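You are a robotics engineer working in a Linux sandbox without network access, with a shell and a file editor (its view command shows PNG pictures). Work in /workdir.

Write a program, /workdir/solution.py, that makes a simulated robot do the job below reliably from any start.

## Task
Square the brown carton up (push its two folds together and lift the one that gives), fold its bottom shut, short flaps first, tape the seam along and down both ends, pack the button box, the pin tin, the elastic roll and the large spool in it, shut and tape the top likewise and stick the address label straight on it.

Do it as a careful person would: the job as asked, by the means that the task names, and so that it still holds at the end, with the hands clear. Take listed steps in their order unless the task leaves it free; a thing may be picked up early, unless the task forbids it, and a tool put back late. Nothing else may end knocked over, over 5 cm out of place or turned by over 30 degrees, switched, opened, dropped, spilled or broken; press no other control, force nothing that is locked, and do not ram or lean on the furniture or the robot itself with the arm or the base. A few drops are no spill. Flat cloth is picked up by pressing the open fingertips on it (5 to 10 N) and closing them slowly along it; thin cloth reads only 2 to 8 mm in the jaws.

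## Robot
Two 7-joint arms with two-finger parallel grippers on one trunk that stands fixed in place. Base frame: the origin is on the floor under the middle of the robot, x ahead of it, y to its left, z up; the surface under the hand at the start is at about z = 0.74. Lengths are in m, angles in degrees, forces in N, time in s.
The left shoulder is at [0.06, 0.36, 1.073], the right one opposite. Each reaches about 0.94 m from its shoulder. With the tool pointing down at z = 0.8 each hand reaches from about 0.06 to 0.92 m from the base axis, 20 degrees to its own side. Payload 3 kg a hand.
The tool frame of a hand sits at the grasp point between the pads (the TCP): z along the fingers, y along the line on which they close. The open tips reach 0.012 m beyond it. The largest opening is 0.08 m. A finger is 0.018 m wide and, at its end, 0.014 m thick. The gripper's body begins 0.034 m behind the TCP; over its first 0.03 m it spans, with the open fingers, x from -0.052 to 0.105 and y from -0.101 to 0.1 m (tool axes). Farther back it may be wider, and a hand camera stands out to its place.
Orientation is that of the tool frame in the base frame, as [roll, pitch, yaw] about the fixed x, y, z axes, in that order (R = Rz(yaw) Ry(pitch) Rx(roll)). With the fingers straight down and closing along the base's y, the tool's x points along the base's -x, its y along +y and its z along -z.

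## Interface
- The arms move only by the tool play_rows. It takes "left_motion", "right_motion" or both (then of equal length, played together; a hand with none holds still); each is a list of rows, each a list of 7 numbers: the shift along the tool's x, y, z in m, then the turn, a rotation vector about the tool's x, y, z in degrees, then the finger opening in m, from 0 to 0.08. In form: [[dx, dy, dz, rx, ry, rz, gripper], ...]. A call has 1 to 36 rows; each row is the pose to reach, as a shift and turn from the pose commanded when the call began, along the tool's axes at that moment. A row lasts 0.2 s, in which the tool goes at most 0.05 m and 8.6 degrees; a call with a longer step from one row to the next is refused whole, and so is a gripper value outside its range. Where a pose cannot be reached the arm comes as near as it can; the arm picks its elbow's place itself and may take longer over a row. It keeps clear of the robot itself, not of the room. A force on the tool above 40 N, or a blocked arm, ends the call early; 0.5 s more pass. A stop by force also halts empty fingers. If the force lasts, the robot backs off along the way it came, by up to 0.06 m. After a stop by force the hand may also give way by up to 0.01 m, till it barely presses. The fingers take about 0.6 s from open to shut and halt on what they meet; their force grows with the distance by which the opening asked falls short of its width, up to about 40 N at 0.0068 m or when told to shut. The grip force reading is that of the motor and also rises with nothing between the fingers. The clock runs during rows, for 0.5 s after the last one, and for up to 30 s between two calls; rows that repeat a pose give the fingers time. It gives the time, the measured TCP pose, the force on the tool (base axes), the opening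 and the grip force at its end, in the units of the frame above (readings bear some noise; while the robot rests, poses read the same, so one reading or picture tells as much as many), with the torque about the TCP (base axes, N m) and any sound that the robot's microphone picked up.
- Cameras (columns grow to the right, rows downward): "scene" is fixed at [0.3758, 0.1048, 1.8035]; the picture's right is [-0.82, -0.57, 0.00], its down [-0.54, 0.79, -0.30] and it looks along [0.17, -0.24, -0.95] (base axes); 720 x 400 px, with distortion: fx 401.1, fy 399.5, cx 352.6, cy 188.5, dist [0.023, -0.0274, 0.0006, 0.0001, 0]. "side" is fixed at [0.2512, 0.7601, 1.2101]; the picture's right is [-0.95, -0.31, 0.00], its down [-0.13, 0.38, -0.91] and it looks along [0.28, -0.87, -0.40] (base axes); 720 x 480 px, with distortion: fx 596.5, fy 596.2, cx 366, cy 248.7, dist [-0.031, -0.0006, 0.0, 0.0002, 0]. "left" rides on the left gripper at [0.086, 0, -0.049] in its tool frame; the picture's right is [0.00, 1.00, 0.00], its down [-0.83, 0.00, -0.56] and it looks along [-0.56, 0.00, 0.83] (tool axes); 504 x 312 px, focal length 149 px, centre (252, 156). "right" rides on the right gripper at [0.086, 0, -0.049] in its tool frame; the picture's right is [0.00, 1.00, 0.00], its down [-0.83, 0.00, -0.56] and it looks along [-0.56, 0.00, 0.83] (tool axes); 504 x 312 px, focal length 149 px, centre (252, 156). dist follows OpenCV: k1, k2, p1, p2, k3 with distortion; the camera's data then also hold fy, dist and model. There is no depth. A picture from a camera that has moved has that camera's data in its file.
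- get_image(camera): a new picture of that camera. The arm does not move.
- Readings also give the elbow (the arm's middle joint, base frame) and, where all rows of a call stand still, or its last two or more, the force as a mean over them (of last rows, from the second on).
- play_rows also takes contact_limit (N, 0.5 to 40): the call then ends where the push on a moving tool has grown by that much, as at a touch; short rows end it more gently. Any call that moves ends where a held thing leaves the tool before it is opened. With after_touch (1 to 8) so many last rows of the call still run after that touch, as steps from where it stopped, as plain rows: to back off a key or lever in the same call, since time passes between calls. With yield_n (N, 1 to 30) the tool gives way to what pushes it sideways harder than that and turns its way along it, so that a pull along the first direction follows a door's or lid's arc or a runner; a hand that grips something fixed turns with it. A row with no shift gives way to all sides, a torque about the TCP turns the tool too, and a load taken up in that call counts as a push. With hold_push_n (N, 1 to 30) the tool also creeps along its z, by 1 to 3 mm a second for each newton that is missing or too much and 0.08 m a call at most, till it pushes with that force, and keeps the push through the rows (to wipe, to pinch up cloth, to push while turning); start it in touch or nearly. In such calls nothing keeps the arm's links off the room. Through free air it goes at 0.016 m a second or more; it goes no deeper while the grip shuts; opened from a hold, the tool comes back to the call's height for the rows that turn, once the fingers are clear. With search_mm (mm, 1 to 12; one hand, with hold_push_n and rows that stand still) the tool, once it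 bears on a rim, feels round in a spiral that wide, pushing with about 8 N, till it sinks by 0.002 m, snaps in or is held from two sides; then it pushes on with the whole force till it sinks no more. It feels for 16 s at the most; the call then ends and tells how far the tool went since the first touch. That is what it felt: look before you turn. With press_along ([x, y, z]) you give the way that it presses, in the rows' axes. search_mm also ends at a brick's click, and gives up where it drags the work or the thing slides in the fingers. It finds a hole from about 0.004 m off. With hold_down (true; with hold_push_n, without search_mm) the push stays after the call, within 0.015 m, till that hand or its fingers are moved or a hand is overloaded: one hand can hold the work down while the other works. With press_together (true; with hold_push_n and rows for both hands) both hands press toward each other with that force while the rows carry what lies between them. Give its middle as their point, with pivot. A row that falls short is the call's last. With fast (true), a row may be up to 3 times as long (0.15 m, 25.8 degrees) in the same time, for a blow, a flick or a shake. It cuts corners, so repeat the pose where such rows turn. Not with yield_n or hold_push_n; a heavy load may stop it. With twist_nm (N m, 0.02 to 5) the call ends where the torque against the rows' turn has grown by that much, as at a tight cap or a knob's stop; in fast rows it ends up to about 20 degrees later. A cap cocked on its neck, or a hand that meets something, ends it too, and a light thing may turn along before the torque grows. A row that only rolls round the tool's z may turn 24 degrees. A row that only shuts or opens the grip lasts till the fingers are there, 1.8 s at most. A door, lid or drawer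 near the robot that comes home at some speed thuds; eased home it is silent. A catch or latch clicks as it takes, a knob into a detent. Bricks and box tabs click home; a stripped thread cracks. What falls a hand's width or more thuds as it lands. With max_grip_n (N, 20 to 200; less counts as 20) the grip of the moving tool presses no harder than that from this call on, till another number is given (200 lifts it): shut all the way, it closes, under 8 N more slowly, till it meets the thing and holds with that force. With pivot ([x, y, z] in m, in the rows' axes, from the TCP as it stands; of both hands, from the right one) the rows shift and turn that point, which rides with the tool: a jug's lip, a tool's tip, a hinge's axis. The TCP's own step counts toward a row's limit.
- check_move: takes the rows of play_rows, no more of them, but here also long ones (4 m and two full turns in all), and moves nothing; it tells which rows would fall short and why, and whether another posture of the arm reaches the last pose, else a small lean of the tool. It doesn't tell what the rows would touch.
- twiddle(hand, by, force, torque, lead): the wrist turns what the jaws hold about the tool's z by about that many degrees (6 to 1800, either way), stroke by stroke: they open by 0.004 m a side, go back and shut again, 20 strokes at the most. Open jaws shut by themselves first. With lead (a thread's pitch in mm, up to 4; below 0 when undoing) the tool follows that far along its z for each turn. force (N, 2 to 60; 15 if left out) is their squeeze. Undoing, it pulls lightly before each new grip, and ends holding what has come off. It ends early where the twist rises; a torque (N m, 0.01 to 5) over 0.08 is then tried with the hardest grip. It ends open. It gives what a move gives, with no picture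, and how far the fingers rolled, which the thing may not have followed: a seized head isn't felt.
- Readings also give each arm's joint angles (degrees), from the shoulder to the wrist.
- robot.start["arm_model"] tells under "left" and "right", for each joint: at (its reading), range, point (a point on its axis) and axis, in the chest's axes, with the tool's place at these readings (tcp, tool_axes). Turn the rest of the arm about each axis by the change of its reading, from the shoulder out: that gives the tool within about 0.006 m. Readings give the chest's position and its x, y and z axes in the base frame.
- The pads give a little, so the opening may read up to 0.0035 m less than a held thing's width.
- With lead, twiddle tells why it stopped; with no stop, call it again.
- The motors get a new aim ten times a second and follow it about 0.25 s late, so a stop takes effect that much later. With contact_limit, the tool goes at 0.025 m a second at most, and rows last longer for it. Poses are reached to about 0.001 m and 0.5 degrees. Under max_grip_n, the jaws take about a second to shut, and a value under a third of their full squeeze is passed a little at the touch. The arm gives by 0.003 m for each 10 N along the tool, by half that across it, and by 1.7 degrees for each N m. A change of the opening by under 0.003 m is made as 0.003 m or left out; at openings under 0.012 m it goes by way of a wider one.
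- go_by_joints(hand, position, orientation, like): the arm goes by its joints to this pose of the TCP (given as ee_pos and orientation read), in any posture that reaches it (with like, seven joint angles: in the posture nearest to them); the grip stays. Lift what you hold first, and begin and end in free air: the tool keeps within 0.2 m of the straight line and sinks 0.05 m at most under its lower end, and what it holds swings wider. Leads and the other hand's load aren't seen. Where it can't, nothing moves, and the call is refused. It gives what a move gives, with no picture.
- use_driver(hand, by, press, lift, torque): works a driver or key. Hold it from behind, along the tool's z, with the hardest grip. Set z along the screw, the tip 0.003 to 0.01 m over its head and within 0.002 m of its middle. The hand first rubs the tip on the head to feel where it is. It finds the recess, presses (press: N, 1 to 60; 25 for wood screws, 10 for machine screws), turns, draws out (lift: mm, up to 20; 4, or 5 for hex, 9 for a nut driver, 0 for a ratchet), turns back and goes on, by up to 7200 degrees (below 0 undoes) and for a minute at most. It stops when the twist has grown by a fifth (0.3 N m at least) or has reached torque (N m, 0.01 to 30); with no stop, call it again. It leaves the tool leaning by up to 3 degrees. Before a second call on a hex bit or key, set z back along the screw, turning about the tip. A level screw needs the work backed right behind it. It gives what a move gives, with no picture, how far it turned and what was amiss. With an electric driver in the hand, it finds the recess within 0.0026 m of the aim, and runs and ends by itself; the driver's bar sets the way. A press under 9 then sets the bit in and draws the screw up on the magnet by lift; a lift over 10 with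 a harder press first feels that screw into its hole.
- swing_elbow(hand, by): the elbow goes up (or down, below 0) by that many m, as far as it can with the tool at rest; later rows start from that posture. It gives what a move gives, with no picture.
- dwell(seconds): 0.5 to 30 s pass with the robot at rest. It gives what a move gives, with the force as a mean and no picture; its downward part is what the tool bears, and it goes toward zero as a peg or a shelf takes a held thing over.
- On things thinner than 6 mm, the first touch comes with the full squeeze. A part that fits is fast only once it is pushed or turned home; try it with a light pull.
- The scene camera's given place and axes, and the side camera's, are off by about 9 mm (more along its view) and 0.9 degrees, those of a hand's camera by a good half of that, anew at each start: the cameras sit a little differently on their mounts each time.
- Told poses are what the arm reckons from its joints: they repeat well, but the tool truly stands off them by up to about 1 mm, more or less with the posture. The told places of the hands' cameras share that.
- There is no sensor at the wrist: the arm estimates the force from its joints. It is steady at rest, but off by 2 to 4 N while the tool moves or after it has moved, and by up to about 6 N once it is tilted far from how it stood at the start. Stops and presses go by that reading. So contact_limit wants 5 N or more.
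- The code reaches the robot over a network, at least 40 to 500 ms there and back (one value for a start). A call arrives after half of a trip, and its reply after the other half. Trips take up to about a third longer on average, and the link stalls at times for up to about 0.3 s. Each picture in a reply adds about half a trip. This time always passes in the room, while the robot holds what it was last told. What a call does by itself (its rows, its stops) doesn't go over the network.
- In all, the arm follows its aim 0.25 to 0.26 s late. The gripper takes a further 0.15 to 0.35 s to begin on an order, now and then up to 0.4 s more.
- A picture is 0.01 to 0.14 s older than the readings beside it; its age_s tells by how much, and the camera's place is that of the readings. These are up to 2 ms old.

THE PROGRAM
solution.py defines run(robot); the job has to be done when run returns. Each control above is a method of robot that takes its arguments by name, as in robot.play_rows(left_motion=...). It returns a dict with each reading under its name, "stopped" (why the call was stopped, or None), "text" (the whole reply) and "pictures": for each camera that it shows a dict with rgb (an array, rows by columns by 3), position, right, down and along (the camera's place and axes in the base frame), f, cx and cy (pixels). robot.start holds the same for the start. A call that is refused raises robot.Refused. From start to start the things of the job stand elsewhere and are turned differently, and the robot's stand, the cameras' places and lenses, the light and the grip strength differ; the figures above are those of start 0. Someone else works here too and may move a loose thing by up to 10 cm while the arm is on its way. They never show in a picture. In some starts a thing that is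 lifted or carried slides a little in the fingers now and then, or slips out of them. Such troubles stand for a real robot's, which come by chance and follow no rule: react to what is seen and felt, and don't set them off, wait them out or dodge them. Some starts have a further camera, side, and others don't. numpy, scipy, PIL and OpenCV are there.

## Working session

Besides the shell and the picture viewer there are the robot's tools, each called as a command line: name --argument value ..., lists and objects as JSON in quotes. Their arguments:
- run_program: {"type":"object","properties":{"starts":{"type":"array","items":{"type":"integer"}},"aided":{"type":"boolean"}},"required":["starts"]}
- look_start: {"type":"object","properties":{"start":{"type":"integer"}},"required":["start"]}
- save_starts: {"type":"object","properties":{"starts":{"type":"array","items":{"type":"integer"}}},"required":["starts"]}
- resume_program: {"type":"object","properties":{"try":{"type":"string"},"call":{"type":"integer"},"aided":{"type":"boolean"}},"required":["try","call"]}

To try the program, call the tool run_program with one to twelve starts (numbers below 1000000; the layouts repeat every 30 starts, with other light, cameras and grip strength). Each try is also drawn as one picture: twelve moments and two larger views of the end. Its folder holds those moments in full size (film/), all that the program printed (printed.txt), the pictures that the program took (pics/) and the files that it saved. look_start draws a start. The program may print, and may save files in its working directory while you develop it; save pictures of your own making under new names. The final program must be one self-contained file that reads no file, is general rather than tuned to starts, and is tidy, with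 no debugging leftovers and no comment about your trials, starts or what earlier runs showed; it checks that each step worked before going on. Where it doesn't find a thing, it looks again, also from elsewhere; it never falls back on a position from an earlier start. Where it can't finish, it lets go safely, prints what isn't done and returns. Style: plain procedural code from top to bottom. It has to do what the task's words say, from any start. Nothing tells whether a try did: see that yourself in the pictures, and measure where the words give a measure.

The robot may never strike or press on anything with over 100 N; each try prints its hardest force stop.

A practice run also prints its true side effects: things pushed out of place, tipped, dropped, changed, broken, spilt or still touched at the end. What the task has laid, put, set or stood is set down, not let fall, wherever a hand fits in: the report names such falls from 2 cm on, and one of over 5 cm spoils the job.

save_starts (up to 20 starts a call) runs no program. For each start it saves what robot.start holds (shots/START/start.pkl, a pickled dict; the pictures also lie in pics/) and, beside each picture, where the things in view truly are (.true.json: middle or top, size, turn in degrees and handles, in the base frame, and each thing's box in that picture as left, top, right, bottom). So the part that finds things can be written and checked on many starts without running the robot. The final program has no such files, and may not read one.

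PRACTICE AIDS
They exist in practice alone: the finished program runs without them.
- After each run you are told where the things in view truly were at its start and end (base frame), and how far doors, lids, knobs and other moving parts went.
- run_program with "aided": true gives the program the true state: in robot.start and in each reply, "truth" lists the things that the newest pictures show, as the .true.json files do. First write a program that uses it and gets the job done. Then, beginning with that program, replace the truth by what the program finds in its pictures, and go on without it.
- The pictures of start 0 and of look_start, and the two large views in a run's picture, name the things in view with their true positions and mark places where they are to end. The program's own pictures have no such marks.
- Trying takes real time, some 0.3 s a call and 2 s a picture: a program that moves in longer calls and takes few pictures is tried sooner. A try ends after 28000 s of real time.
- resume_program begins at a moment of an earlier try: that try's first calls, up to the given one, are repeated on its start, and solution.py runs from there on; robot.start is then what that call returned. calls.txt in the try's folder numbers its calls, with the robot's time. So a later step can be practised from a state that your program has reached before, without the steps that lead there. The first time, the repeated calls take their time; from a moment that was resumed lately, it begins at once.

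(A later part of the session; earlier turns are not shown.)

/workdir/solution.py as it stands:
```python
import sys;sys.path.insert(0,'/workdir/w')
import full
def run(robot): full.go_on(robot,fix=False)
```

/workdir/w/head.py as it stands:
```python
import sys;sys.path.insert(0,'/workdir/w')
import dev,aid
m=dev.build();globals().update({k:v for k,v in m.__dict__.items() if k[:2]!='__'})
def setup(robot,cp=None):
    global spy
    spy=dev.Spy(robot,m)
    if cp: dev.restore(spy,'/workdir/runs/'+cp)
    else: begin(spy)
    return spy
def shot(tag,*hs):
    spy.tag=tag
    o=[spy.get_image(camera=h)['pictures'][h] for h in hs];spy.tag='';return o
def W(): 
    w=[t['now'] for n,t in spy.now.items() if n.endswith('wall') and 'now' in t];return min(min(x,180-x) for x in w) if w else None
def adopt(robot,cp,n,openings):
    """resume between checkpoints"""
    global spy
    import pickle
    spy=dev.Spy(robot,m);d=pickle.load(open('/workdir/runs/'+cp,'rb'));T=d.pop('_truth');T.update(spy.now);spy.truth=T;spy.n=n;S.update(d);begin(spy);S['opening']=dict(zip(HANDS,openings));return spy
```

run_program --starts '[32,33,36,37,39,43,46,58]' --aided true

```text
start 32: the program crashed; ended at 315 s after 151 calls; force stops 0; side effects: np gun is still touched; picture: runs/088_start32/film.png
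truly, at the start (base frame, m): brown carton middle [0.66, -0.128, 0.742], turned -76.0 degrees; button box middle [0.71, 0.101, 0.76], turned 95.0 degrees; brown carton inside top [0.617, -0.139, 0.813], turned -76.0 degrees; pin tin middle [0.706, 0.205, 0.758], turned 87.0 degrees; elastic roll middle [0.622, 0.098, 0.76], turned 92.0 degrees; large spool middle [0.618, 0.202, 0.776], turned 92.0 degrees; address label middle [0.836, 0.106, 0.815], turned -79.0 degrees; brown carton front bottom flap middle [0.577, -0.149, 0.742], turned to 0.0 degrees (shut 90.0, open 0.0); brown carton back bottom flap middle [0.609, -0.285, 0.751], turned to 0.0 degrees (shut 90.0, open 0.0); brown carton left bottom flap middle [0.573, -0.118, 0.748], turned to 0.0 degrees (shut 90.0, open 0.0); brown carton left wall middle [0.653, -0.099, 0.748], turned to 2.0 degrees (shut 90.0, open 0.0); brown carton back wall middle [0.693, -0.264, 0.751], turned to 178.0 degrees (shut 90.0, open 0.0); notions board middle [0.664, 0.151, 0.744], turned 92.0 degrees; brown carton left top flap middle [0.734, -0.08, 0.748], turned to 0.0 degrees (shut 90.0, open 0.0); brown carton front top flap middle [0.744, -0.108, 0.742], turned to 0.0 degrees (shut 90.0, open 0.0); brown carton back top flap middle [0.777, -0.244, 0.751], turned to 0.0 degrees (shut 90.0, open 0.0)
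truly, at the end (base frame, m): brown carton middle [0.636, -0.13, 0.861], turned 174.0 degrees; button box middle [0.71, 0.101, 0.76], turned 95.0 degrees; brown carton inside top [0.629, -0.202, 0.906], turned 174.0 degrees; pin tin middle [0.706, 0.205, 0.758], turned 87.0 degrees; elastic roll middle [0.622, 0.098, 0.76], turned 92.0 degrees; large spool middle [0.618, 0.202, 0.776], turned 92.0 degrees; address label middle [0.836, 0.106, 0.815], turned -79.0 degrees; red tape gun middle [0.579, -0.405, 1.095], turned -1.0 degrees; brown carton front bottom flap middle [0.632, -0.166, 0.912], turned to 90.3 degrees (shut 90.0, open 0.0); brown carton left bottom flap middle [0.692, -0.206, 0.908], turned to 90.0 degrees (shut 90.0, open 0.0); brown carton right bottom flap middle [0.56, -0.196, 0.908], turned to 90.1 degrees (shut 90.0, open 0.0); brown carton back bottom flap middle [0.62, -0.237, 0.912], turned to 90.2 degrees (shut 90.0, open 0.0); brown carton back wall middle [0.617, -0.273, 0.861], turned to 92.2 degrees (shut 90.0, open 0.0); brown carton right wall middle [0.525, -0.192, 0.861], turned to 87.8 degrees (shut 90.0, open 0.0); brown carton left wall middle [0.727, -0.211, 0.861], turned to 87.8 degrees (shut 90.0, open 0.0); brown carton front top flap middle [0.636, -0.131, 0.775], turned to 1.9 degrees (shut 90.0, open 0.0)
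truly, parts that move: brown carton front bottom flap turns from 90 (shut) to 0 (open) degrees: 0 at the start, -0.3 to 90.4 on the way, 90.3 at the end; brown carton back bottom flap turns from 90 (shut) to 0 (open) degrees: 0 at the start, 0 to 90.4 on the way, 90.2 at the end; brown carton left bottom flap turns from 90 (shut) to 0 (open) degrees: 0 at the start, 0 to 151 on the way, 90 at the end; brown carton left wall turns from 90 (shut) to 0 (open) degrees: 2 at the start, 2 to 135 on the way, 87.8 at the end; brown carton back wall turns from 90 (shut) to 0 (open) degrees: 178 at the start, 45 to 178 on the way, 92.2 at the end; brown carton left top flap turns from 90 (shut) to 0 (open) degrees: 0 at the start, 0 to 0 on the way, 0 at the end; brown carton front top flap turns from 90 (shut) to 0 (open) degrees: 0 at the start, -0.6 to 2.5 on the way, 1.9 at the end; brown carton back top flap turns from 90 (shut) to 0 (open) degrees: 0 at the start, 0 to 5.9 on the way, 5.9 at the end
Traceback (most recent call last):
  File "solution.py", line 3, in run
    def run(robot): full.go_on(robot,fix=False)
                    ~~~~~~~~~~^^^^^^^^^^^^^^^^^
  File "/workdir/w/full.py", line 47, in go_on
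    try: step()
         ~~~~^^
  File "main", line 1611, in <lambda>
  File "main", line 1545, in tape_shut
  File "/workdir/w/full.py", line 39, in g
    r=f(*a);dev.log('   VAL',name,np.round(r,3));return r
                                  ~~~~~~~~^^^^^
numpy._core._exceptions._UFuncOutputCastingError: Cannot cast ufunc 'multiply' output from dtype('float64') to dtype('bool') with casting rule 'same_kind'

start 33: the program crashed; ended at 343 s after 169 calls; force stops 0; side effects: np gun is still touched; picture: runs/088_start33/film.png
truly, at the start (base frame, m): brown carton middle [0.576, -0.046, 0.742], turned -81.0 degrees; button box middle [0.533, 0.181, 0.76], turned 63.0 degrees; brown carton inside top [0.532, -0.052, 0.813], turned -81.0 degrees; pin tin middle [0.586, 0.271, 0.758], turned 55.0 degrees; elastic roll middle [0.458, 0.226, 0.76], turned 60.0 degrees; large spool middle [0.51, 0.315, 0.776], turned 60.0 degrees; address label middle [0.735, 0.158, 0.815], turned -95.0 degrees; notions board middle [0.522, 0.248, 0.744], turned 60.0 degrees; brown carton back wall middle [0.597, -0.184, 0.751], turned to 178.0 degrees (shut 90.0, open 0.0); brown carton back top flap middle [0.682, -0.171, 0.751], turned to 0.0 degrees (shut 90.0, open 0.0); brown carton back bottom flap middle [0.512, -0.197, 0.751], turned to 0.0 degrees (shut 90.0, open 0.0); brown carton left wall middle [0.571, -0.016, 0.748], turned to 2.0 degrees (shut 90.0, open 0.0); brown carton left bottom flap middle [0.49, -0.028, 0.748], turned to 0.0 degrees (shut 90.0, open 0.0); brown carton front top flap middle [0.661, -0.032, 0.742], turned to 0.0 degrees (shut 90.0, open 0.0); brown carton left top flap middle [0.653, -0.003, 0.748], turned to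 0.0 degrees (shut 90.0, open 0.0); brown carton front bottom flap middle [0.49, -0.059, 0.742], turned to 0.0 degrees (shut 90.0, open 0.0)
truly, at the end (base frame, m): brown carton middle [0.576, -0.131, 0.861], turned -175.0 degrees; button box middle [0.533, 0.181, 0.76], turned 63.0 degrees; brown carton inside top [0.582, -0.202, 0.906], turned -175.0 degrees; pin tin middle [0.586, 0.271, 0.758], turned 55.0 degrees; elastic roll middle [0.458, 0.226, 0.76], turned 60.0 degrees; large spool middle [0.51, 0.315, 0.776], turned 60.0 degrees; address label middle [0.735, 0.158, 0.815], turned -95.0 degrees; red tape gun middle [0.534, -0.404, 1.097], turned 0.0 degrees; brown carton front bottom flap middle [0.579, -0.166, 0.912], turned to 90.3 degrees (shut 90.0, open 0.0); brown carton right bottom flap middle [0.516, -0.208, 0.908], turned to 90.0 degrees (shut 90.0, open 0.0); brown carton left bottom flap middle [0.648, -0.196, 0.908], turned to 90.0 degrees (shut 90.0, open 0.0); brown carton back bottom flap middle [0.585, -0.238, 0.912], turned to 90.2 degrees (shut 90.0, open 0.0); brown carton back wall middle [0.588, -0.274, 0.861], turned to 90.4 degrees (shut 90.0, open 0.0); brown carton right wall middle [0.48, -0.212, 0.861], turned to 89.6 degrees (shut 90.0, open 0.0); brown carton left wall middle [0.683, -0.193, 0.861], turned to 89.6 degrees (shut 90.0, open 0.0); brown carton front top flap middle [0.576, -0.132, 0.775], turned to 1.9 degrees (shut 90.0, open 0.0)
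truly, parts that move: brown carton back wall turns from 90 (shut) to 0 (open) degrees: 178 at the start, 45 to 178 on the way, 90.4 at the end; brown carton back top flap turns from 90 (shut) to 0 (open) degrees: 0 at the start, -0.2 to 2.3 on the way, 2.3 at the end; brown carton back bottom flap turns from 90 (shut) to 0 (open) degrees: 0 at the start, 0 to 90.4 on the way, 90.2 at the end; brown carton left wall turns from 90 (shut) to 0 (open) degrees: 2 at the start, 2 to 135 on the way, 89.6 at the end; brown carton left bottom flap turns from 90 (shut) to 0 (open) degrees: 0 at the start, 0 to 148.2 on the way, 90 at the end; brown carton front top flap turns from 90 (shut) to 0 (open) degrees: 0 at the start, 0 to 1.9 on the way, 1.9 at the end; brown carton left top flap turns from 90 (shut) to 0 (open) degrees: 0 at the start, 0 to 0 on the way, 0 at the end; brown carton front bottom flap turns from 90 (shut) to 0 (open) degrees: 0 at the start, 0 to 90.4 on the way, 90.3 at the end
Traceback (most recent call last):
  File "solution.py", line 3, in run
    def run(robot): full.go_on(robot,fix=False)
                    ~~~~~~~~~~^^^^^^^^^^^^^^^^^
  File "/workdir/w/full.py", line 47, in go_on
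    try: step()
         ~~~~^^
  File "main", line 1611, in <lambda>
  File "main", line 1545, in tape_shut
  File "/workdir/w/full.py", line 39, in g
    r=f(*a);dev.log('   VAL',name,np.round(r,3));return r
                                  ~~~~~~~~^^^^^
numpy._core._exceptions._UFuncOutputCastingError: Cannot cast ufunc 'multiply' output from dtype('float64') to dtype('bool') with casting rule 'same_kind'

start 36: the program ran to its end; ended at 421 s after 209 calls; force stops 0; side effects: np carton back bottom is still touched; np carton front bottom is still touched; picture: runs/088_start36/film.png
truly, at the start (base frame, m): brown carton middle [0.464, -0.192, 0.742], turned -62.0 degrees; button box middle [0.4, 0.102, 0.76], turned -86.0 degrees; brown carton inside top [0.424, -0.213, 0.813], turned -62.0 degrees; pin tin middle [0.402, -0.002, 0.758], turned -94.0 degrees; elastic roll middle [0.488, 0.104, 0.76], turned -89.0 degrees; large spool middle [0.49, 0.0, 0.776], turned -89.0 degrees; address label middle [0.624, 0.046, 0.815], turned -95.0 degrees; brown carton left wall middle [0.45, -0.166, 0.748], turned to 2.0 degrees (shut 90.0, open 0.0); brown carton back wall middle [0.529, -0.316, 0.751], turned to 178.0 degrees (shut 90.0, open 0.0); brown carton left bottom flap middle [0.377, -0.204, 0.748], turned to 0.0 degrees (shut 90.0, open 0.0); brown carton front bottom flap middle [0.387, -0.232, 0.742], turned to 0.0 degrees (shut 90.0, open 0.0); brown carton back bottom flap middle [0.452, -0.356, 0.751], turned to 0.0 degrees (shut 90.0, open 0.0); label feeder middle [0.65, 0.043, 0.777], turned -95.0 degrees; brown carton left top flap middle [0.523, -0.127, 0.748], turned to 0.0 degrees (shut 90.0, open 0.0); brown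 carton front top flap middle [0.54, -0.152, 0.742], turned to 0.0 degrees (shut 90.0, open 0.0); brown carton back top flap middle [0.605, -0.276, 0.751], turned to 0.0 degrees (shut 90.0, open 0.0)
truly, at the end (base frame, m): brown carton middle [0.52, -0.131, 0.861], turned -169.0 degrees; button box middle [0.4, 0.102, 0.76], turned -86.0 degrees; brown carton inside top [0.534, -0.202, 0.906], turned -169.0 degrees; pin tin middle [0.402, -0.002, 0.758], turned -94.0 degrees; elastic roll middle [0.488, 0.104, 0.76], turned -89.0 degrees; large spool middle [0.49, 0.0, 0.776], turned -89.0 degrees; address label middle [0.624, 0.046, 0.815], turned -95.0 degrees; brown carton right bottom flap middle [0.467, -0.217, 0.908], turned to 90.3 degrees (shut 90.0, open 0.0); brown carton back bottom flap middle [0.536, -0.238, 0.912], turned to 90.4 degrees (shut 90.0, open 0.0); brown carton front bottom flap middle [0.527, -0.166, 0.912], turned to 90.4 degrees (shut 90.0, open 0.0); brown carton right wall middle [0.431, -0.222, 0.861], turned to 87.6 degrees (shut 90.0, open 0.0); red tape gun middle [0.489, -0.536, 0.769], turned 13.0 degrees; brown carton back wall middle [0.543, -0.273, 0.861], turned to 92.4 degrees (shut 90.0, open 0.0); brown carton left bottom flap middle [0.596, -0.188, 0.908], turned to 90.4 degrees (shut 90.0, open 0.0); brown carton right top flap middle [0.431, -0.222, 0.779], turned to -0.0 degrees (shut 90.0, open 0.0); brown carton left wall middle [0.631, -0.182, 0.861], turned to 87.6 degrees (shut 90.0, open 0.0)
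truly, parts that move: brown carton left wall turns from 90 (shut) to 0 (open) degrees: 2 at the start, 2 to 135 on the way, 87.6 at the end; brown carton back wall turns from 90 (shut) to 0 (open) degrees: 178 at the start, 45 to 178 on the way, 92.4 at the end; brown carton left bottom flap turns from 90 (shut) to 0 (open) degrees: 0 at the start, 0 to 154.8 on the way, 90.4 at the end; brown carton front bottom flap turns from 90 (shut) to 0 (open) degrees: 0 at the start, -0.2 to 90.4 on the way, 90.4 at the end; brown carton back bottom flap turns from 90 (shut) to 0 (open) degrees: 0 at the start, -0.3 to 90.4 on the way, 90.4 at the end; brown carton left top flap turns from 90 (shut) to 0 (open) degrees: 0 at the start, 0 to 0 on the way, 0 at the end; brown carton front top flap turns from 90 (shut) to 0 (open) degrees: 0 at the start, -0.5 to 1 on the way, -0.3 at the end; brown carton back top flap turns from 90 (shut) to 0 (open) degrees: 0 at the start, -0.2 to 1.9 on the way, 1.9 at the end
TROUBLE in taping its bottom call 207 : the tape gun keeps slipping ['<lambda>:1611', 'tape_shut:1542', 'bring_gun:1179']
cps {1: 15, 2: 45, 3: 58, 4: 112} t=421

start 37: the program crashed; ended at 333 s after 163 calls; force stops 0; side effects: np gun is still touched; picture: runs/088_start37/film.png
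truly, at the start (base frame, m): brown carton middle [0.651, -0.278, 0.742], turned -44.0 degrees; button box middle [0.596, 0.052, 0.76], turned -87.0 degrees; brown carton inside top [0.62, -0.31, 0.813], turned -44.0 degrees; pin tin middle [0.596, -0.052, 0.758], turned -95.0 degrees; elastic roll middle [0.684, 0.052, 0.76], turned -90.0 degrees; large spool middle [0.684, -0.052, 0.776], turned -90.0 degrees; address label middle [0.834, -0.014, 0.815], turned -104.0 degrees; brown carton left bottom flap middle [0.572, -0.316, 0.748], turned to 0.0 degrees (shut 90.0, open 0.0); brown carton front bottom flap middle [0.591, -0.34, 0.742], turned to 0.0 degrees (shut 90.0, open 0.0); notions board middle [0.64, 0.0, 0.744], turned -90.0 degrees; brown carton left wall middle [0.629, -0.257, 0.748], turned to 2.0 degrees (shut 90.0, open 0.0); brown carton back bottom flap middle [0.692, -0.437, 0.751], turned to 0.0 degrees (shut 90.0, open 0.0); brown carton left top flap middle [0.687, -0.197, 0.748], turned to 0.0 degrees (shut 90.0, open 0.0); brown carton front top flap middle [0.711, -0.215, 0.742], turned to 0.0 degrees (shut 90.0, open 0.0); brown carton back wall middle [0.752, -0.375, 0.751], turned to 178.0 degrees (shut 90.0, open 0.0); red tape gun middle [0.678, -0.623, 0.769], turned 11.0 degrees
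truly, at the end (base frame, m): brown carton middle [0.636, -0.184, 0.861], turned 173.0 degrees; button box middle [0.596, 0.052, 0.76], turned -87.0 degrees; brown carton inside top [0.628, -0.255, 0.906], turned 173.0 degrees; pin tin middle [0.596, -0.052, 0.758], turned -95.0 degrees; elastic roll middle [0.684, 0.052, 0.76], turned -90.0 degrees; large spool middle [0.683, -0.05, 0.776], turned -90.0 degrees; address label middle [0.834, -0.014, 0.815], turned -104.0 degrees; red tape gun middle [0.581, -0.455, 1.096], turned 0.0 degrees; brown carton front bottom flap middle [0.632, -0.219, 0.912], turned to 90.4 degrees (shut 90.0, open 0.0); brown carton right bottom flap middle [0.561, -0.248, 0.908], turned to 90.1 degrees (shut 90.0, open 0.0); brown carton left bottom flap middle [0.692, -0.263, 0.908], turned to 90.1 degrees (shut 90.0, open 0.0); brown carton back bottom flap middle [0.621, -0.291, 0.912], turned to 90.2 degrees (shut 90.0, open 0.0); brown carton back wall middle [0.617, -0.326, 0.861], turned to 91.0 degrees (shut 90.0, open 0.0); brown carton right wall middle [0.525, -0.243, 0.861], turned to 89.0 degrees (shut 90.0, open 0.0); brown carton left wall middle [0.728, -0.267, 0.861], turned to 89.0 degrees (shut 90.0, open 0.0); brown carton front top flap middle [0.636, -0.185, 0.775], turned to 1.1 degrees (shut 90.0, open 0.0)
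truly, parts that move: brown carton left bottom flap turns from 90 (shut) to 0 (open) degrees: 0 at the start, 0 to 148.7 on the way, 90.1 at the end; brown carton front bottom flap turns from 90 (shut) to 0 (open) degrees: 0 at the start, -0.3 to 90.4 on the way, 90.4 at the end; brown carton left wall turns from 90 (shut) to 0 (open) degrees: 2 at the start, 2 to 135 on the way, 89 at the end; brown carton back bottom flap turns from 90 (shut) to 0 (open) degrees: 0 at the start, -0.3 to 90.4 on the way, 90.2 at the end; brown carton left top flap turns from 90 (shut) to 0 (open) degrees: 0 at the start, 0 to 0 on the way, 0 at the end; brown carton front top flap turns from 90 (shut) to 0 (open) degrees: 0 at the start, 0 to 5.1 on the way, 1.1 at the end; brown carton back wall turns from 90 (shut) to 0 (open) degrees: 178 at the start, 45 to 178 on the way, 91 at the end; brown carton back top flap turns from 90 (shut) to 0 (open) degrees: 0 at the start, -0.1 to 7.6 on the way, 7.6 at the end
Traceback (most recent call last):
  File "solution.py", line 3, in run
    def run(robot): full.go_on(robot,fix=False)
                    ~~~~~~~~~~^^^^^^^^^^^^^^^^^
  File "/workdir/w/full.py", line 47, in go_on
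    try: step()
         ~~~~^^
  File "main", line 1611, in <lambda>
  File "main", line 1545, in tape_shut
  File "/workdir/w/full.py", line 39, in g
    r=f(*a);dev.log('   VAL',name,np.round(r,3));return r
                                  ~~~~~~~~^^^^^
numpy._core._exceptions._UFuncOutputCastingError: Cannot cast ufunc 'multiply' output from dtype('float64') to dtype('bool') with casting rule 'same_kind'

start 39: the program ran to its end; ended at 452 s after 245 calls; force stops 1, the hardest at 43 N; side effects: np carton front bottom is still touched; np gun is still touched; picture: runs/088_start39/film.png
truly, at the start (base frame, m): brown carton middle [0.658, -0.248, 0.742], turned -107.0 degrees; button box middle [0.596, 0.102, 0.76], turned -87.0 degrees; brown carton inside top [0.615, -0.235, 0.813], turned -107.0 degrees; pin tin middle [0.596, -0.002, 0.758], turned -95.0 degrees; elastic roll middle [0.684, 0.102, 0.76], turned -90.0 degrees; large spool middle [0.684, -0.002, 0.776], turned -90.0 degrees; address label middle [0.833, 0.016, 0.815], turned -76.0 degrees; grey cardigan middle [0.845, 0.259, 0.768], its own corners (two of the hem, then the upper outer ends) [[0.853, 0.333, 0.743], [0.915, 0.18, 0.743], [0.844, 0.204, 0.745], [0.788, 0.261, 0.742]], the middle of its top edge [0.903, 0.286, 0.742], 16% lying open; notions board middle [0.64, 0.05, 0.744], turned -90.0 degrees; brown carton back bottom flap middle [0.534, -0.357, 0.751], turned to 0.0 degrees (shut 90.0, open 0.0); brown carton right bottom flap middle [0.529, -0.387, 0.744], turned to -0.0 degrees (shut 90.0, open 0.0); brown carton back wall middle [0.617, -0.382, 0.751], turned to 178.0 degrees (shut 90.0, open 0.0); label feeder middle [0.858, 0.022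, 0.777], turned -76.0 degrees; brown carton front bottom flap middle [0.575, -0.223, 0.742], turned to 0.0 degrees (shut 90.0, open 0.0); brown carton left bottom flap middle [0.588, -0.195, 0.748], turned to 0.0 degrees (shut 90.0, open 0.0); brown carton back top flap middle [0.699, -0.407, 0.751], turned to 0.0 degrees (shut 90.0, open 0.0)
truly, at the end (base frame, m): brown carton middle [0.542, -0.056, 0.859], turned 138.0 degrees; button box middle [0.596, 0.102, 0.76], turned -87.0 degrees; brown carton inside top [0.494, -0.109, 0.905], turned 138.0 degrees; pin tin middle [0.596, -0.002, 0.758], turned -95.0 degrees; elastic roll middle [0.684, 0.102, 0.76], turned -90.0 degrees; large spool middle [0.683, 0.0, 0.776], turned -90.0 degrees; address label middle [0.833, 0.016, 0.815], turned -76.0 degrees; red tape gun middle [0.498, -0.171, 1.043], turned 21.0 degrees; brown carton left bottom flap middle [0.542, -0.15, 0.907], turned to 90.1 degrees (shut 90.0, open 0.0); brown carton left wall middle [0.567, -0.176, 0.86], turned to 87.2 degrees (shut 90.0, open 0.0); brown carton back bottom flap middle [0.46, -0.139, 0.936], turned to 47.2 degrees (shut 90.0, open 0.0); brown carton front bottom flap middle [0.519, -0.082, 0.91], turned to 90.3 degrees (shut 90.0, open 0.0); brown carton left top flap middle [0.566, -0.177, 0.778], turned to 0.0 degrees (shut 90.0, open 0.0); brown carton right bottom flap middle [0.442, -0.064, 0.907], turned to 90.2 degrees (shut 90.0, open 0.0); brown carton back wall middle [0.441, -0.159, 0.862], turned to 92.8 degrees (shut 90.0, open 0.0); brown carton front top flap middle [0.535, -0.064, 0.774], turned to 14.7 degrees (shut 90.0, open 0.0)
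truly, parts that move: brown carton back bottom flap turns from 90 (shut) to 0 (open) degrees: 0 at the start, 0 to 90.4 on the way, 47.2 at the end; brown carton right bottom flap turns from 90 (shut) to 0 (open) degrees: -0 at the start, -0 to 149.6 on the way, 90.2 at the end; brown carton back wall turns from 90 (shut) to 0 (open) degrees: 178 at the start, 45 to 178 on the way, 92.8 at the end; brown carton front bottom flap turns from 90 (shut) to 0 (open) degrees: 0 at the start, -0.4 to 90.4 on the way, 90.3 at the end; brown carton left bottom flap turns from 90 (shut) to 0 (open) degrees: 0 at the start, 0 to 154.5 on the way, 90.1 at the end; brown carton back top flap turns from 90 (shut) to 0 (open) degrees: 0 at the start, -0.4 to 2.5 on the way, 1.2 at the end; brown carton left wall turns from 90 (shut) to 0 (open) degrees: 2 at the start, 2 to 135 on the way, 87.2 at the end; brown carton front top flap turns from 90 (shut) to 0 (open) degrees: 0 at the start, -0.8 to 15.1 on the way, 14.7 at the end
TROUBLE in taping its bottom call 243 : stopped in row 2 (right hand): the force on the tool passed its limit at 43 N (the readings are from after the stop); the commanded pose is now the measured one ['<lambda>:1611', 'tape_shut:1545', 'g:39']
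cps {1: 15, 2: 46, 3: 59, 4: 110} t=452

start 43: the program ran to its end; ended at 189 s after 74 calls; force stops 0; side effects: none; picture: runs/088_start43/film.png
truly, at the start (base frame, m): brown carton middle [0.558, -0.079, 0.742], turned -99.0 degrees; button box middle [0.446, 0.252, 0.76], turned -87.0 degrees; brown carton inside top [0.514, -0.072, 0.813], turned -99.0 degrees; pin tin middle [0.446, 0.148, 0.758], turned -95.0 degrees; elastic roll middle [0.534, 0.252, 0.76], turned -90.0 degrees; large spool middle [0.534, 0.148, 0.776], turned -90.0 degrees; address label middle [0.642, 0.158, 0.815], turned -90.0 degrees; notions board middle [0.49, 0.2, 0.744], turned -90.0 degrees; brown carton back top flap middle [0.621, -0.231, 0.751], turned to 0.0 degrees (shut 90.0, open 0.0); brown carton back wall middle [0.535, -0.217, 0.751], turned to 178.0 degrees (shut 90.0, open 0.0); grey cardigan middle [0.695, 0.409, 0.768], its own corners (two of the hem, then the upper outer ends) [[0.703, 0.483, 0.743], [0.765, 0.33, 0.743], [0.694, 0.355, 0.745], [0.638, 0.411, 0.742]], the middle of its top edge [0.752, 0.437, 0.742], 16% lying open; brown carton right top flap middle [0.612, -0.26, 0.744], turned to -0.0 degrees (shut 90.0, open 0.0); brown carton front top flap middle [0.643, -0.093, 0.742], turned to 0.0 degrees (shut 90.0, open 0.0); brown carton left top flap middle [0.644, -0.063, 0.748], turned to 0.0 degrees (shut 90.0, open 0.0); brown carton right wall middle [0.53, -0.247, 0.744], turned to 2.0 degrees (shut 90.0, open 0.0); label feeder middle [0.668, 0.158, 0.777], turned -90.0 degrees
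truly, at the end (base frame, m): brown carton middle [0.456, -0.167, 0.742], turned -89.0 degrees; button box middle [0.446, 0.252, 0.76], turned -87.0 degrees; brown carton inside top [0.411, -0.167, 0.813], turned -89.0 degrees; pin tin middle [0.446, 0.148, 0.758], turned -95.0 degrees; elastic roll middle [0.534, 0.252, 0.76], turned -90.0 degrees; large spool middle [0.534, 0.148, 0.776], turned -90.0 degrees; address label middle [0.642, 0.158, 0.815], turned -90.0 degrees; notions board middle [0.49, 0.2, 0.744], turned -90.0 degrees; brown carton back wall middle [0.457, -0.285, 0.821], turned to 147.2 degrees (shut 90.0, open 0.0); brown carton back bottom flap middle [0.371, -0.286, 0.821], turned to 0.0 degrees (shut 90.0, open 0.0); brown carton right wall middle [0.458, -0.327, 0.78], turned to 32.8 degrees (shut 90.0, open 0.0); brown carton right bottom flap middle [0.375, -0.328, 0.78], turned to -0.0 degrees (shut 90.0, open 0.0); red tape gun middle [0.55, -0.418, 0.769], turned 12.0 degrees; brown carton back top flap middle [0.544, -0.283, 0.821], turned to 0.0 degrees (shut 90.0, open 0.0); brown carton right top flap middle [0.54, -0.325, 0.78], turned to 1.0 degrees (shut 90.0, open 0.0); label feeder middle [0.668, 0.158, 0.777], turned -90.0 degrees
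truly, parts that move: brown carton back top flap turns from 90 (shut) to 0 (open) degrees: 0 at the start, 0 to 0 on the way, 0 at the end; brown carton back wall turns from 90 (shut) to 0 (open) degrees: 178 at the start, 94.3 to 178 on the way, 147.2 at the end; brown carton right top flap turns from 90 (shut) to 0 (open) degrees: -0 at the start, -0 to 1 on the way, 1 at the end; brown carton front top flap turns from 90 (shut) to 0 (open) degrees: 0 at the start, 0 to 0.1 on the way, 0.1 at the end; brown carton left top flap turns from 90 (shut) to 0 (open) degrees: 0 at the start, 0 to 0 on the way, 0 at the end; brown carton right wall turns from 90 (shut) to 0 (open) degrees: 2 at the start, 2 to 85.7 on the way, 32.8 at the end; brown carton right bottom flap turns from 90 (shut) to 0 (open) degrees: -0 at the start, -0 to -0 on the way, -0 at the end; brown carton back bottom flap turns from 90 (shut) to 0 (open) degrees: 0 at the start, 0 to 0 on the way, 0 at the end
TROUBLE in squaring the carton up call 72 : the carton does not stay square ['open_carton:1496']
cps {1: 15} t=185

start 46: the program ran to its end; ended at 327 s after 151 calls; force stops 0; side effects: np carton back bottom is still touched; np carton front bottom is still touched; picture: runs/088_start46/film.png
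truly, at the start (base frame, m): brown carton middle [0.622, -0.071, 0.742], turned -116.0 degrees; button box middle [0.612, 0.222, 0.76], turned 171.0 degrees; brown carton inside top [0.582, -0.051, 0.813], turned -116.0 degrees; pin tin middle [0.511, 0.244, 0.758], turned 163.0 degrees; elastic roll middle [0.593, 0.136, 0.76], turned 168.0 degrees; large spool middle [0.492, 0.159, 0.776], turned 168.0 degrees; address label middle [0.725, 0.176, 0.815], turned -95.0 degrees; brown carton back wall middle [0.561, -0.197, 0.751], turned to 178.0 degrees (shut 90.0, open 0.0); brown carton back bottom flap middle [0.483, -0.159, 0.751], turned to 0.0 degrees (shut 90.0, open 0.0); brown carton right bottom flap middle [0.474, -0.188, 0.744], turned to -0.0 degrees (shut 90.0, open 0.0); brown carton back top flap middle [0.639, -0.234, 0.751], turned to 0.0 degrees (shut 90.0, open 0.0); brown carton front bottom flap middle [0.544, -0.033, 0.742], turned to 0.0 degrees (shut 90.0, open 0.0); brown carton left wall middle [0.635, -0.043, 0.748], turned to 2.0 degrees (shut 90.0, open 0.0); brown carton left bottom flap middle [0.561, -0.008, 0.748], turned to 0.0 degrees (shut 90.0, open 0.0); brown carton front top flap middle [0.699, -0.108, 0.742], turned to 0.0 degrees (shut 90.0, open 0.0); red tape gun middle [0.626, -0.417, 0.769], turned 9.0 degrees
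truly, at the end (base frame, m): brown carton middle [0.574, -0.133, 0.861], turned -175.0 degrees; button box middle [0.612, 0.222, 0.76], turned 171.0 degrees; brown carton inside top [0.58, -0.205, 0.906], turned -175.0 degrees; pin tin middle [0.511, 0.244, 0.758], turned 163.0 degrees; elastic roll middle [0.593, 0.136, 0.76], turned 168.0 degrees; large spool middle [0.492, 0.159, 0.776], turned 168.0 degrees; address label middle [0.725, 0.176, 0.815], turned -95.0 degrees; brown carton right bottom flap middle [0.511, -0.212, 0.908], turned to 89.6 degrees (shut 90.0, open 0.0); brown carton front bottom flap middle [0.577, -0.169, 0.914], turned to 87.2 degrees (shut 90.0, open 0.0); brown carton back bottom flap middle [0.577, -0.241, 0.913], turned to 87.8 degrees (shut 90.0, open 0.0); brown carton right wall middle [0.476, -0.214, 0.861], turned to 87.5 degrees (shut 90.0, open 0.0); brown carton back wall middle [0.581, -0.277, 0.861], turned to 92.5 degrees (shut 90.0, open 0.0); brown carton left bottom flap middle [0.643, -0.198, 0.908], turned to 89.6 degrees (shut 90.0, open 0.0); brown carton right top flap middle [0.476, -0.214, 0.779], turned to -0.0 degrees (shut 90.0, open 0.0); brown carton left wall middle [0.679, -0.196, 0.861], turned to 87.5 degrees (shut 90.0, open 0.0); brown carton front top flap middle [0.574, -0.134, 0.775], turned to 1.7 degrees (shut 90.0, open 0.0)
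truly, parts that move: brown carton back wall turns from 90 (shut) to 0 (open) degrees: 178 at the start, 45 to 178 on the way, 92.5 at the end; brown carton back bottom flap turns from 90 (shut) to 0 (open) degrees: 0 at the start, 0 to 90.4 on the way, 87.8 at the end; brown carton right bottom flap turns from 90 (shut) to 0 (open) degrees: -0 at the start, -0 to 153.4 on the way, 89.6 at the end; brown carton back top flap turns from 90 (shut) to 0 (open) degrees: 0 at the start, -0.2 to 6.4 on the way, 5.2 at the end; brown carton front bottom flap turns from 90 (shut) to 0 (open) degrees: 0 at the start, -0.1 to 90.3 on the way, 87.2 at the end; brown carton left wall turns from 90 (shut) to 0 (open) degrees: 2 at the start, 2 to 135 on the way, 87.5 at the end; brown carton left bottom flap turns from 90 (shut) to 0 (open) degrees: 0 at the start, 0 to 150.3 on the way, 89.6 at the end; brown carton front top flap turns from 90 (shut) to 0 (open) degrees: 0 at the start, 0 to 1.7 on the way, 1.7 at the end
TROUBLE in taping its bottom call 149 : the tape gun is not to be seen ['<lambda>:1611', 'tape_shut:1542', 'bring_gun:1178']
cps {1: 15, 2: 46, 3: 59, 4: 111} t=324

start 58: the program ran to its end; ended at 74 s after 41 calls; force stops 1, the hardest at 40 N; side effects: np carton back is still touched; np carton left is still touched; picture: runs/088_start58/film.png
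truly, at the start (base frame, m): brown carton middle [0.474, -0.131, 0.742], turned -70.0 degrees; button box middle [0.396, 0.202, 0.76], turned -87.0 degrees; brown carton inside top [0.432, -0.146, 0.813], turned -70.0 degrees; pin tin middle [0.396, 0.098, 0.758], turned -95.0 degrees; elastic roll middle [0.484, 0.202, 0.76], turned -90.0 degrees; large spool middle [0.484, 0.098, 0.776], turned -90.0 degrees; address label middle [0.609, 0.158, 0.815], turned -123.0 degrees; brown carton back wall middle [0.522, -0.263, 0.751], turned to 178.0 degrees (shut 90.0, open 0.0); brown carton back bottom flap middle [0.441, -0.292, 0.751], turned to 0.0 degrees (shut 90.0, open 0.0); brown carton back top flap middle [0.603, -0.233, 0.751], turned to 0.0 degrees (shut 90.0, open 0.0); brown carton left wall middle [0.464, -0.103, 0.748], turned to 2.0 degrees (shut 90.0, open 0.0); brown carton front bottom flap middle [0.393, -0.161, 0.742], turned to 0.0 degrees (shut 90.0, open 0.0); brown carton left bottom flap middle [0.386, -0.131, 0.748], turned to 0.0 degrees (shut 90.0, open 0.0); brown carton front top flap middle [0.555, -0.102, 0.742], turned to 0.0 degrees (shut 90.0, open 0.0); brown carton left top flap middle [0.541, -0.075, 0.748], turned to 0.0 degrees (shut 90.0, open 0.0); label feeder middle [0.63, 0.144, 0.777], turned -123.0 degrees
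truly, at the end (base frame, m): brown carton middle [0.403, -0.201, 0.742], turned -90.0 degrees; button box middle [0.396, 0.202, 0.76], turned -87.0 degrees; brown carton inside top [0.358, -0.201, 0.813], turned -90.0 degrees; pin tin middle [0.396, 0.098, 0.758], turned -95.0 degrees; elastic roll middle [0.484, 0.202, 0.76], turned -90.0 degrees; large spool middle [0.484, 0.098, 0.776], turned -90.0 degrees; address label middle [0.609, 0.158, 0.815], turned -123.0 degrees; brown carton left wall middle [0.402, -0.111, 0.813], turned to 80.3 degrees (shut 90.0, open 0.0); brown carton right wall middle [0.403, -0.315, 0.812], turned to 80.3 degrees (shut 90.0, open 0.0); brown carton left top flap middle [0.485, -0.111, 0.813], turned to 0.0 degrees (shut 90.0, open 0.0); brown carton left bottom flap middle [0.32, -0.111, 0.813], turned to 0.0 degrees (shut 90.0, open 0.0); brown carton back wall middle [0.403, -0.225, 0.883], turned to 99.7 degrees (shut 90.0, open 0.0); brown carton right top flap middle [0.485, -0.315, 0.812], turned to -0.0 degrees (shut 90.0, open 0.0); brown carton right bottom flap middle [0.321, -0.315, 0.812], turned to -0.0 degrees (shut 90.0, open 0.0); brown carton back top flap middle [0.489, -0.224, 0.883], turned to 0.0 degrees (shut 90.0, open 0.0); brown carton back bottom flap middle [0.316, -0.225, 0.883], turned to 0.0 degrees (shut 90.0, open 0.0)
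truly, parts that move: brown carton back wall turns from 90 (shut) to 0 (open) degrees: 178 at the start, 93.9 to 178 on the way, 99.7 at the end; brown carton back bottom flap turns from 90 (shut) to 0 (open) degrees: 0 at the start, 0 to 0 on the way, 0 at the end; brown carton back top flap turns from 90 (shut) to 0 (open) degrees: 0 at the start, 0 to 0 on the way, 0 at the end; brown carton left wall turns from 90 (shut) to 0 (open) degrees: 2 at the start, 2 to 86.1 on the way, 80.3 at the end; brown carton front bottom flap turns from 90 (shut) to 0 (open) degrees: 0 at the start, 0 to 0.4 on the way, 0.4 at the end; brown carton left bottom flap turns from 90 (shut) to 0 (open) degrees: 0 at the start, 0 to 0 on the way, 0 at the end; brown carton front top flap turns from 90 (shut) to 0 (open) degrees: 0 at the start, 0 to 0.4 on the way, 0.4 at the end; brown carton left top flap turns from 90 (shut) to 0 (open) degrees: 0 at the start, 0 to 0 on the way, 0 at the end
TROUBLE in squaring the carton up call 39 : stopped in row 2 (right hand): the force on the tool passed its limit at 40 N (the readings are from after the stop); the commanded pose is now the measured one ['open_carton:1492', 'square_up:965', 'move:190']
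cps {1: 15} t=73
```

```bash
cd /workdir; ls; wc -l src/*.py; cat w/full.py; cat w/dev.py
```

```text
old
pics
runs
shots
solution.py
src
start0
w
  253 src/10_base.py
  290 src/20_vision.py
  138 src/30_things.py
  206 src/40_finding.py
  213 src/50_carton.py
  143 src/60_tape.py
  147 src/70_pack.py
   66 src/80_label.py
  159 src/90_run.py
 1615 total
"""dev wrapper: runs the steps with logging, checkpoints and vision errors against the truth"""
from head import *
import head,traceback,time,os
TN={'tape gun':'red tape gun','label':'address label','board':'notions board'}
def thing_truth(T,n):
    if n=='fallen spool': n='large spool'
    if n=='flat carton':
        t=T.get('brown carton')
        return t and vec(*(np.array(t['centre'])+0.07*heading(t['yaw']))[:2],t['yaw']+90)
    t=T.get(TN.get(n,n))
    return t and vec(*t['centre'][:2],t['yaw']+90*(n=='label'))
def carton_truth(T,near):
    t=T.get('brown carton')
    if not t: return None
    c=np.array(t['centre'])
    if c[2]<0.75:
        w=[x['now'] for n,x in T.items() if n.endswith('wall') and 'now' in x];a=min(min(x,180-x) for x in w) if w else 0
        return vec(*(c+0.072*np.cos(np.radians(a))*heading(t['yaw']))[:2],near[2]+wrap(t['yaw']+90-near[2],180))
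    d=heading(t['yaw']+90);return vec(*(c+d*0.072*np.sign((at(near,0)-at(c,0))@d))[:2],near[2]+wrap(t['yaw']-near[2],180))
def err(p,t):
    if t is None: return '?'
    d=p-t;return '%.1f,%.1f,%.1f°'%(d[0]*1e3,d[1]*1e3,wrap(d[2],180))
def hook(fix):
    f0=m.fit;a0=m.flap_angles
    def fit(views,thing,pose,span,turn):
        p,s=f0(views,thing,pose,span,turn);n=[k for k,v in m.THINGS.items() if v[0].shape==thing[0].shape and np.allclose(v[0][:,:2],thing[0][:,:2])]
        caller=sys._getframe(1).f_code.co_name
        T=head.spy.truth;t=thing_truth(T,n[0]) if n else carton_truth(T,p)
        dev.log(f'   FIT {n[0] if n else "carton"} {caller} {np.round(p,3)} s={s:.2f} err={err(p,t)}',dev.tline(head.spy))
        if fix and t is not None and not n and caller!='find':
            d=p-t;d[2]=wrap(d[2],180)
            if s<m.GOOD-0.1 or np.hypot(*d[:2])>0.009 or abs(d[2])>5: print('FIXED',head.spy.n,round(s,2),err(p,t));return p-d,1
        return p,s
    def flap_angles(*a):
        r=a0(*a);dev.log('   FLAPS',r);return r
    def logged(name):
        f=getattr(m,name)
        def g(*a):
            r=f(*a);dev.log('   VAL',name,np.round(r,3));return r
        setattr(m,name,g)
    for n in('gun_seat','share_in_carton','tape_seam','seam_is_taped'): logged(n)
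    m.fit=fit;m.flap_angles=flap_angles
def go_on(robot,cp=None,first=0,last=99,fix=True):
    spy=setup(robot,cp);hook(fix)
    for i,(name,step) in enumerate(m.STEPS):
        if not first<=i<=last: continue
        try: step()
        except (m.Trouble,robot.Refused) as e:
            print('TROUBLE in',name,'call',spy.n,':',str(e)[:200],[f'{f.name}:{f.lineno}' for f in traceback.extract_tb(e.__traceback__)][1:4]);shot('trouble',*HANDS);break
        if i==0: dev.log('   SURVEY edge %.3f '%S['edge'],' | '.join(n+' '+err(S[n],thing_truth(spy.truth,n)) for n in list(m.THINGS)[:8]),{k:S[k] for k in('flat spot','spot','tape spot')})
        pickle_cp(spy,i+1)
    print('cps',cps,'t=%.0f'%S['reply']['time'])
cps={}
def pickle_cp(spy,i):
    import pickle
    pickle.dump({k:v for k,v in S.items() if k!='robot'}|{'_truth':spy.truth,'_n':spy.n},open(f'cp_{i}.pkl','wb'));cps[i]=spy.n;dev.log('=== checkpoint',i,spy.n)
"""dev harness: builds the program from src/, logs, saves pictures and state"""
import glob,os,pickle,sys,types,time,numpy as np,cv2
np.set_printoptions(precision=4,suppress=True,linewidth=220)
def source(): return '\n\n'.join(open(f).read().rstrip('\n')+'\n' for f in sorted(glob.glob('/workdir/src/*.py')))
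def build(src=None):
    m=types.ModuleType('m');exec(compile(src or source(),'main','exec'),m.__dict__);return m
def log(*a):
    with open('log.txt','a') as f: print(*a,file=f)
class Spy:
    def __init__(s,robot,m,verbose=True):
        s.last={};s.r=robot;s.m=m;s.start=robot.start;s.Refused=robot.Refused;s.n=0;s.truth={};s.tag='';s.verbose=verbose;s.k=0;s.note(robot.start)
    def note(s,r):
        s.now={t['name']:t for t in r.get('truth',[])};s.truth.update(s.now)
    def __getattr__(s,name):
        f=getattr(s.r,name)
        def g(**kw):
            r=f(**kw);s.n+=1;s.note(r)
            fr=sys._getframe(1);names=[]
            while fr and len(names)<6:
                if fr.f_code.co_filename in('main',) or fr.f_code.co_filename.endswith('solution.py'): names.append((fr.f_code.co_name,fr.f_lineno))
                fr=fr.f_back
            names=[n for n in names if n[0] not in('move','go','shift','both','touch','wait','look','g','<listcomp>')]
            where='%s:%d'%names[0] if names else ''
            if name=='get_image':
                c=kw['camera'];p=dict(r['pictures'][c]);s.k+=1;fn='p%03d_%s_%s'%(s.n,c[0],s.tag or names[0][0])
                cv2.imwrite(fn+'.png',p.pop('rgb')[:,:,::-1]);pickle.dump(dict(pic=p,truth=dict(s.truth),now=list(s.now),hand=c,fix=s.m.S.get('fix'),opening=s.m.S['opening'].get(c),width=s.m.S['reply'].get(c+'_width'),tool=s.m.measured(c) if c in('left','right') else None,mount=s.m.S.get('mount'),state={k:v for k,v in s.m.S.items() if k not in('robot','reply','pose','opening','heard')},keys=list(r)),open(fn+'.pkl','wb'))
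            elif 'time' in r and s.verbose:
                hs=[h for h in('left','right') if h+'_motion' in kw or kw.get('hand')==h]
                o=f"#{s.n} t={r['time']:.0f} {where} "
                for h in hs: o+=f"{h[0].upper()}{np.round(r[h+'_ee_pos'],3)} F{np.round(r[h+'_force']).astype(int)} w{r[h+'_width']*1000:.1f} j{np.round(r[h+'_joint angles']).astype(int)} e{r[h+'_elbow'][2]:.2f} "
                ex=[l for l in r['text'].split('\n') if not l.startswith(('stops so far','time','left_','right_','chest','left joints','right joints'))]
                o=' '.join(o.split())
                log(o,('!! '+' | '.join(ex)[:300]) if ex else '',tline(s))
            return r
        return g
def show(spy,tag=''): print(tag,tline(spy))
def tline(spy):
    o=[]
    for n,t in spy.now.items():
        if n=='brown carton': o.insert(0,f"C{t['centre']} {t['yaw']:.0f}/{t['tilt']}")
        elif n in('button box','pin tin','elastic roll','large spool','red tape gun','address label'):
            key=(tuple(t['centre']),t['yaw'],t['tilt']);old=spy.last.get(n)
            if old and (np.abs(np.array(old[0])-key[0]).max()>0.0015 or abs(old[2]-key[2])>3): o.append(f"~{n.split()[-1]}{t['centre']}/{t['yaw']:.0f}/{t['tilt']}")
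            spy.last[n]=key
        elif 'now' in t and abs(t['now'])>1.5: o.append({'wall':'W','bottom':'B','top':'T'}[n.split()[3]]+n.split()[2][0]+f"={t['now']:.0f}")
    return ' '.join(o[:1]+sorted(o[1:])).replace(', ',',')
def checkpoint(spy,name):
    S=spy.m.S;t=S['reply']['time']
    pickle.dump({k:v for k,v in S.items() if k not in('robot',)}|{'_truth':spy.truth,'_n':spy.n},open(f'cp_{name}.pkl','wb'))
    print(f'=== checkpoint {name} at call {spy.n} t={t:.1f}')
def restore(spy,path):
    d=pickle.load(open(path,'rb'));T=d.pop('_truth');T.update(spy.now);spy.truth=T;spy.n=d.pop('_n');spy.m.S.update(d);spy.m.S['robot']=spy
    if 'left_ee_pos' in spy.start:
        e=max(np.linalg.norm(np.array(spy.start[h+'_ee_pos'])-d['reply'][h+'_ee_pos']) for h in('left','right'))
        if e>0.003: raise SystemExit(f'checkpoint mismatch {e}')
def loadpic(f):
    f=f[:-4] if f[-4]=='.' else f
    d=pickle.load(open(f+'.pkl','rb'));p=d['pic'];p['rgb']=np.ascontiguousarray(cv2.imread(f+'.png')[:,:,::-1]);return d
```

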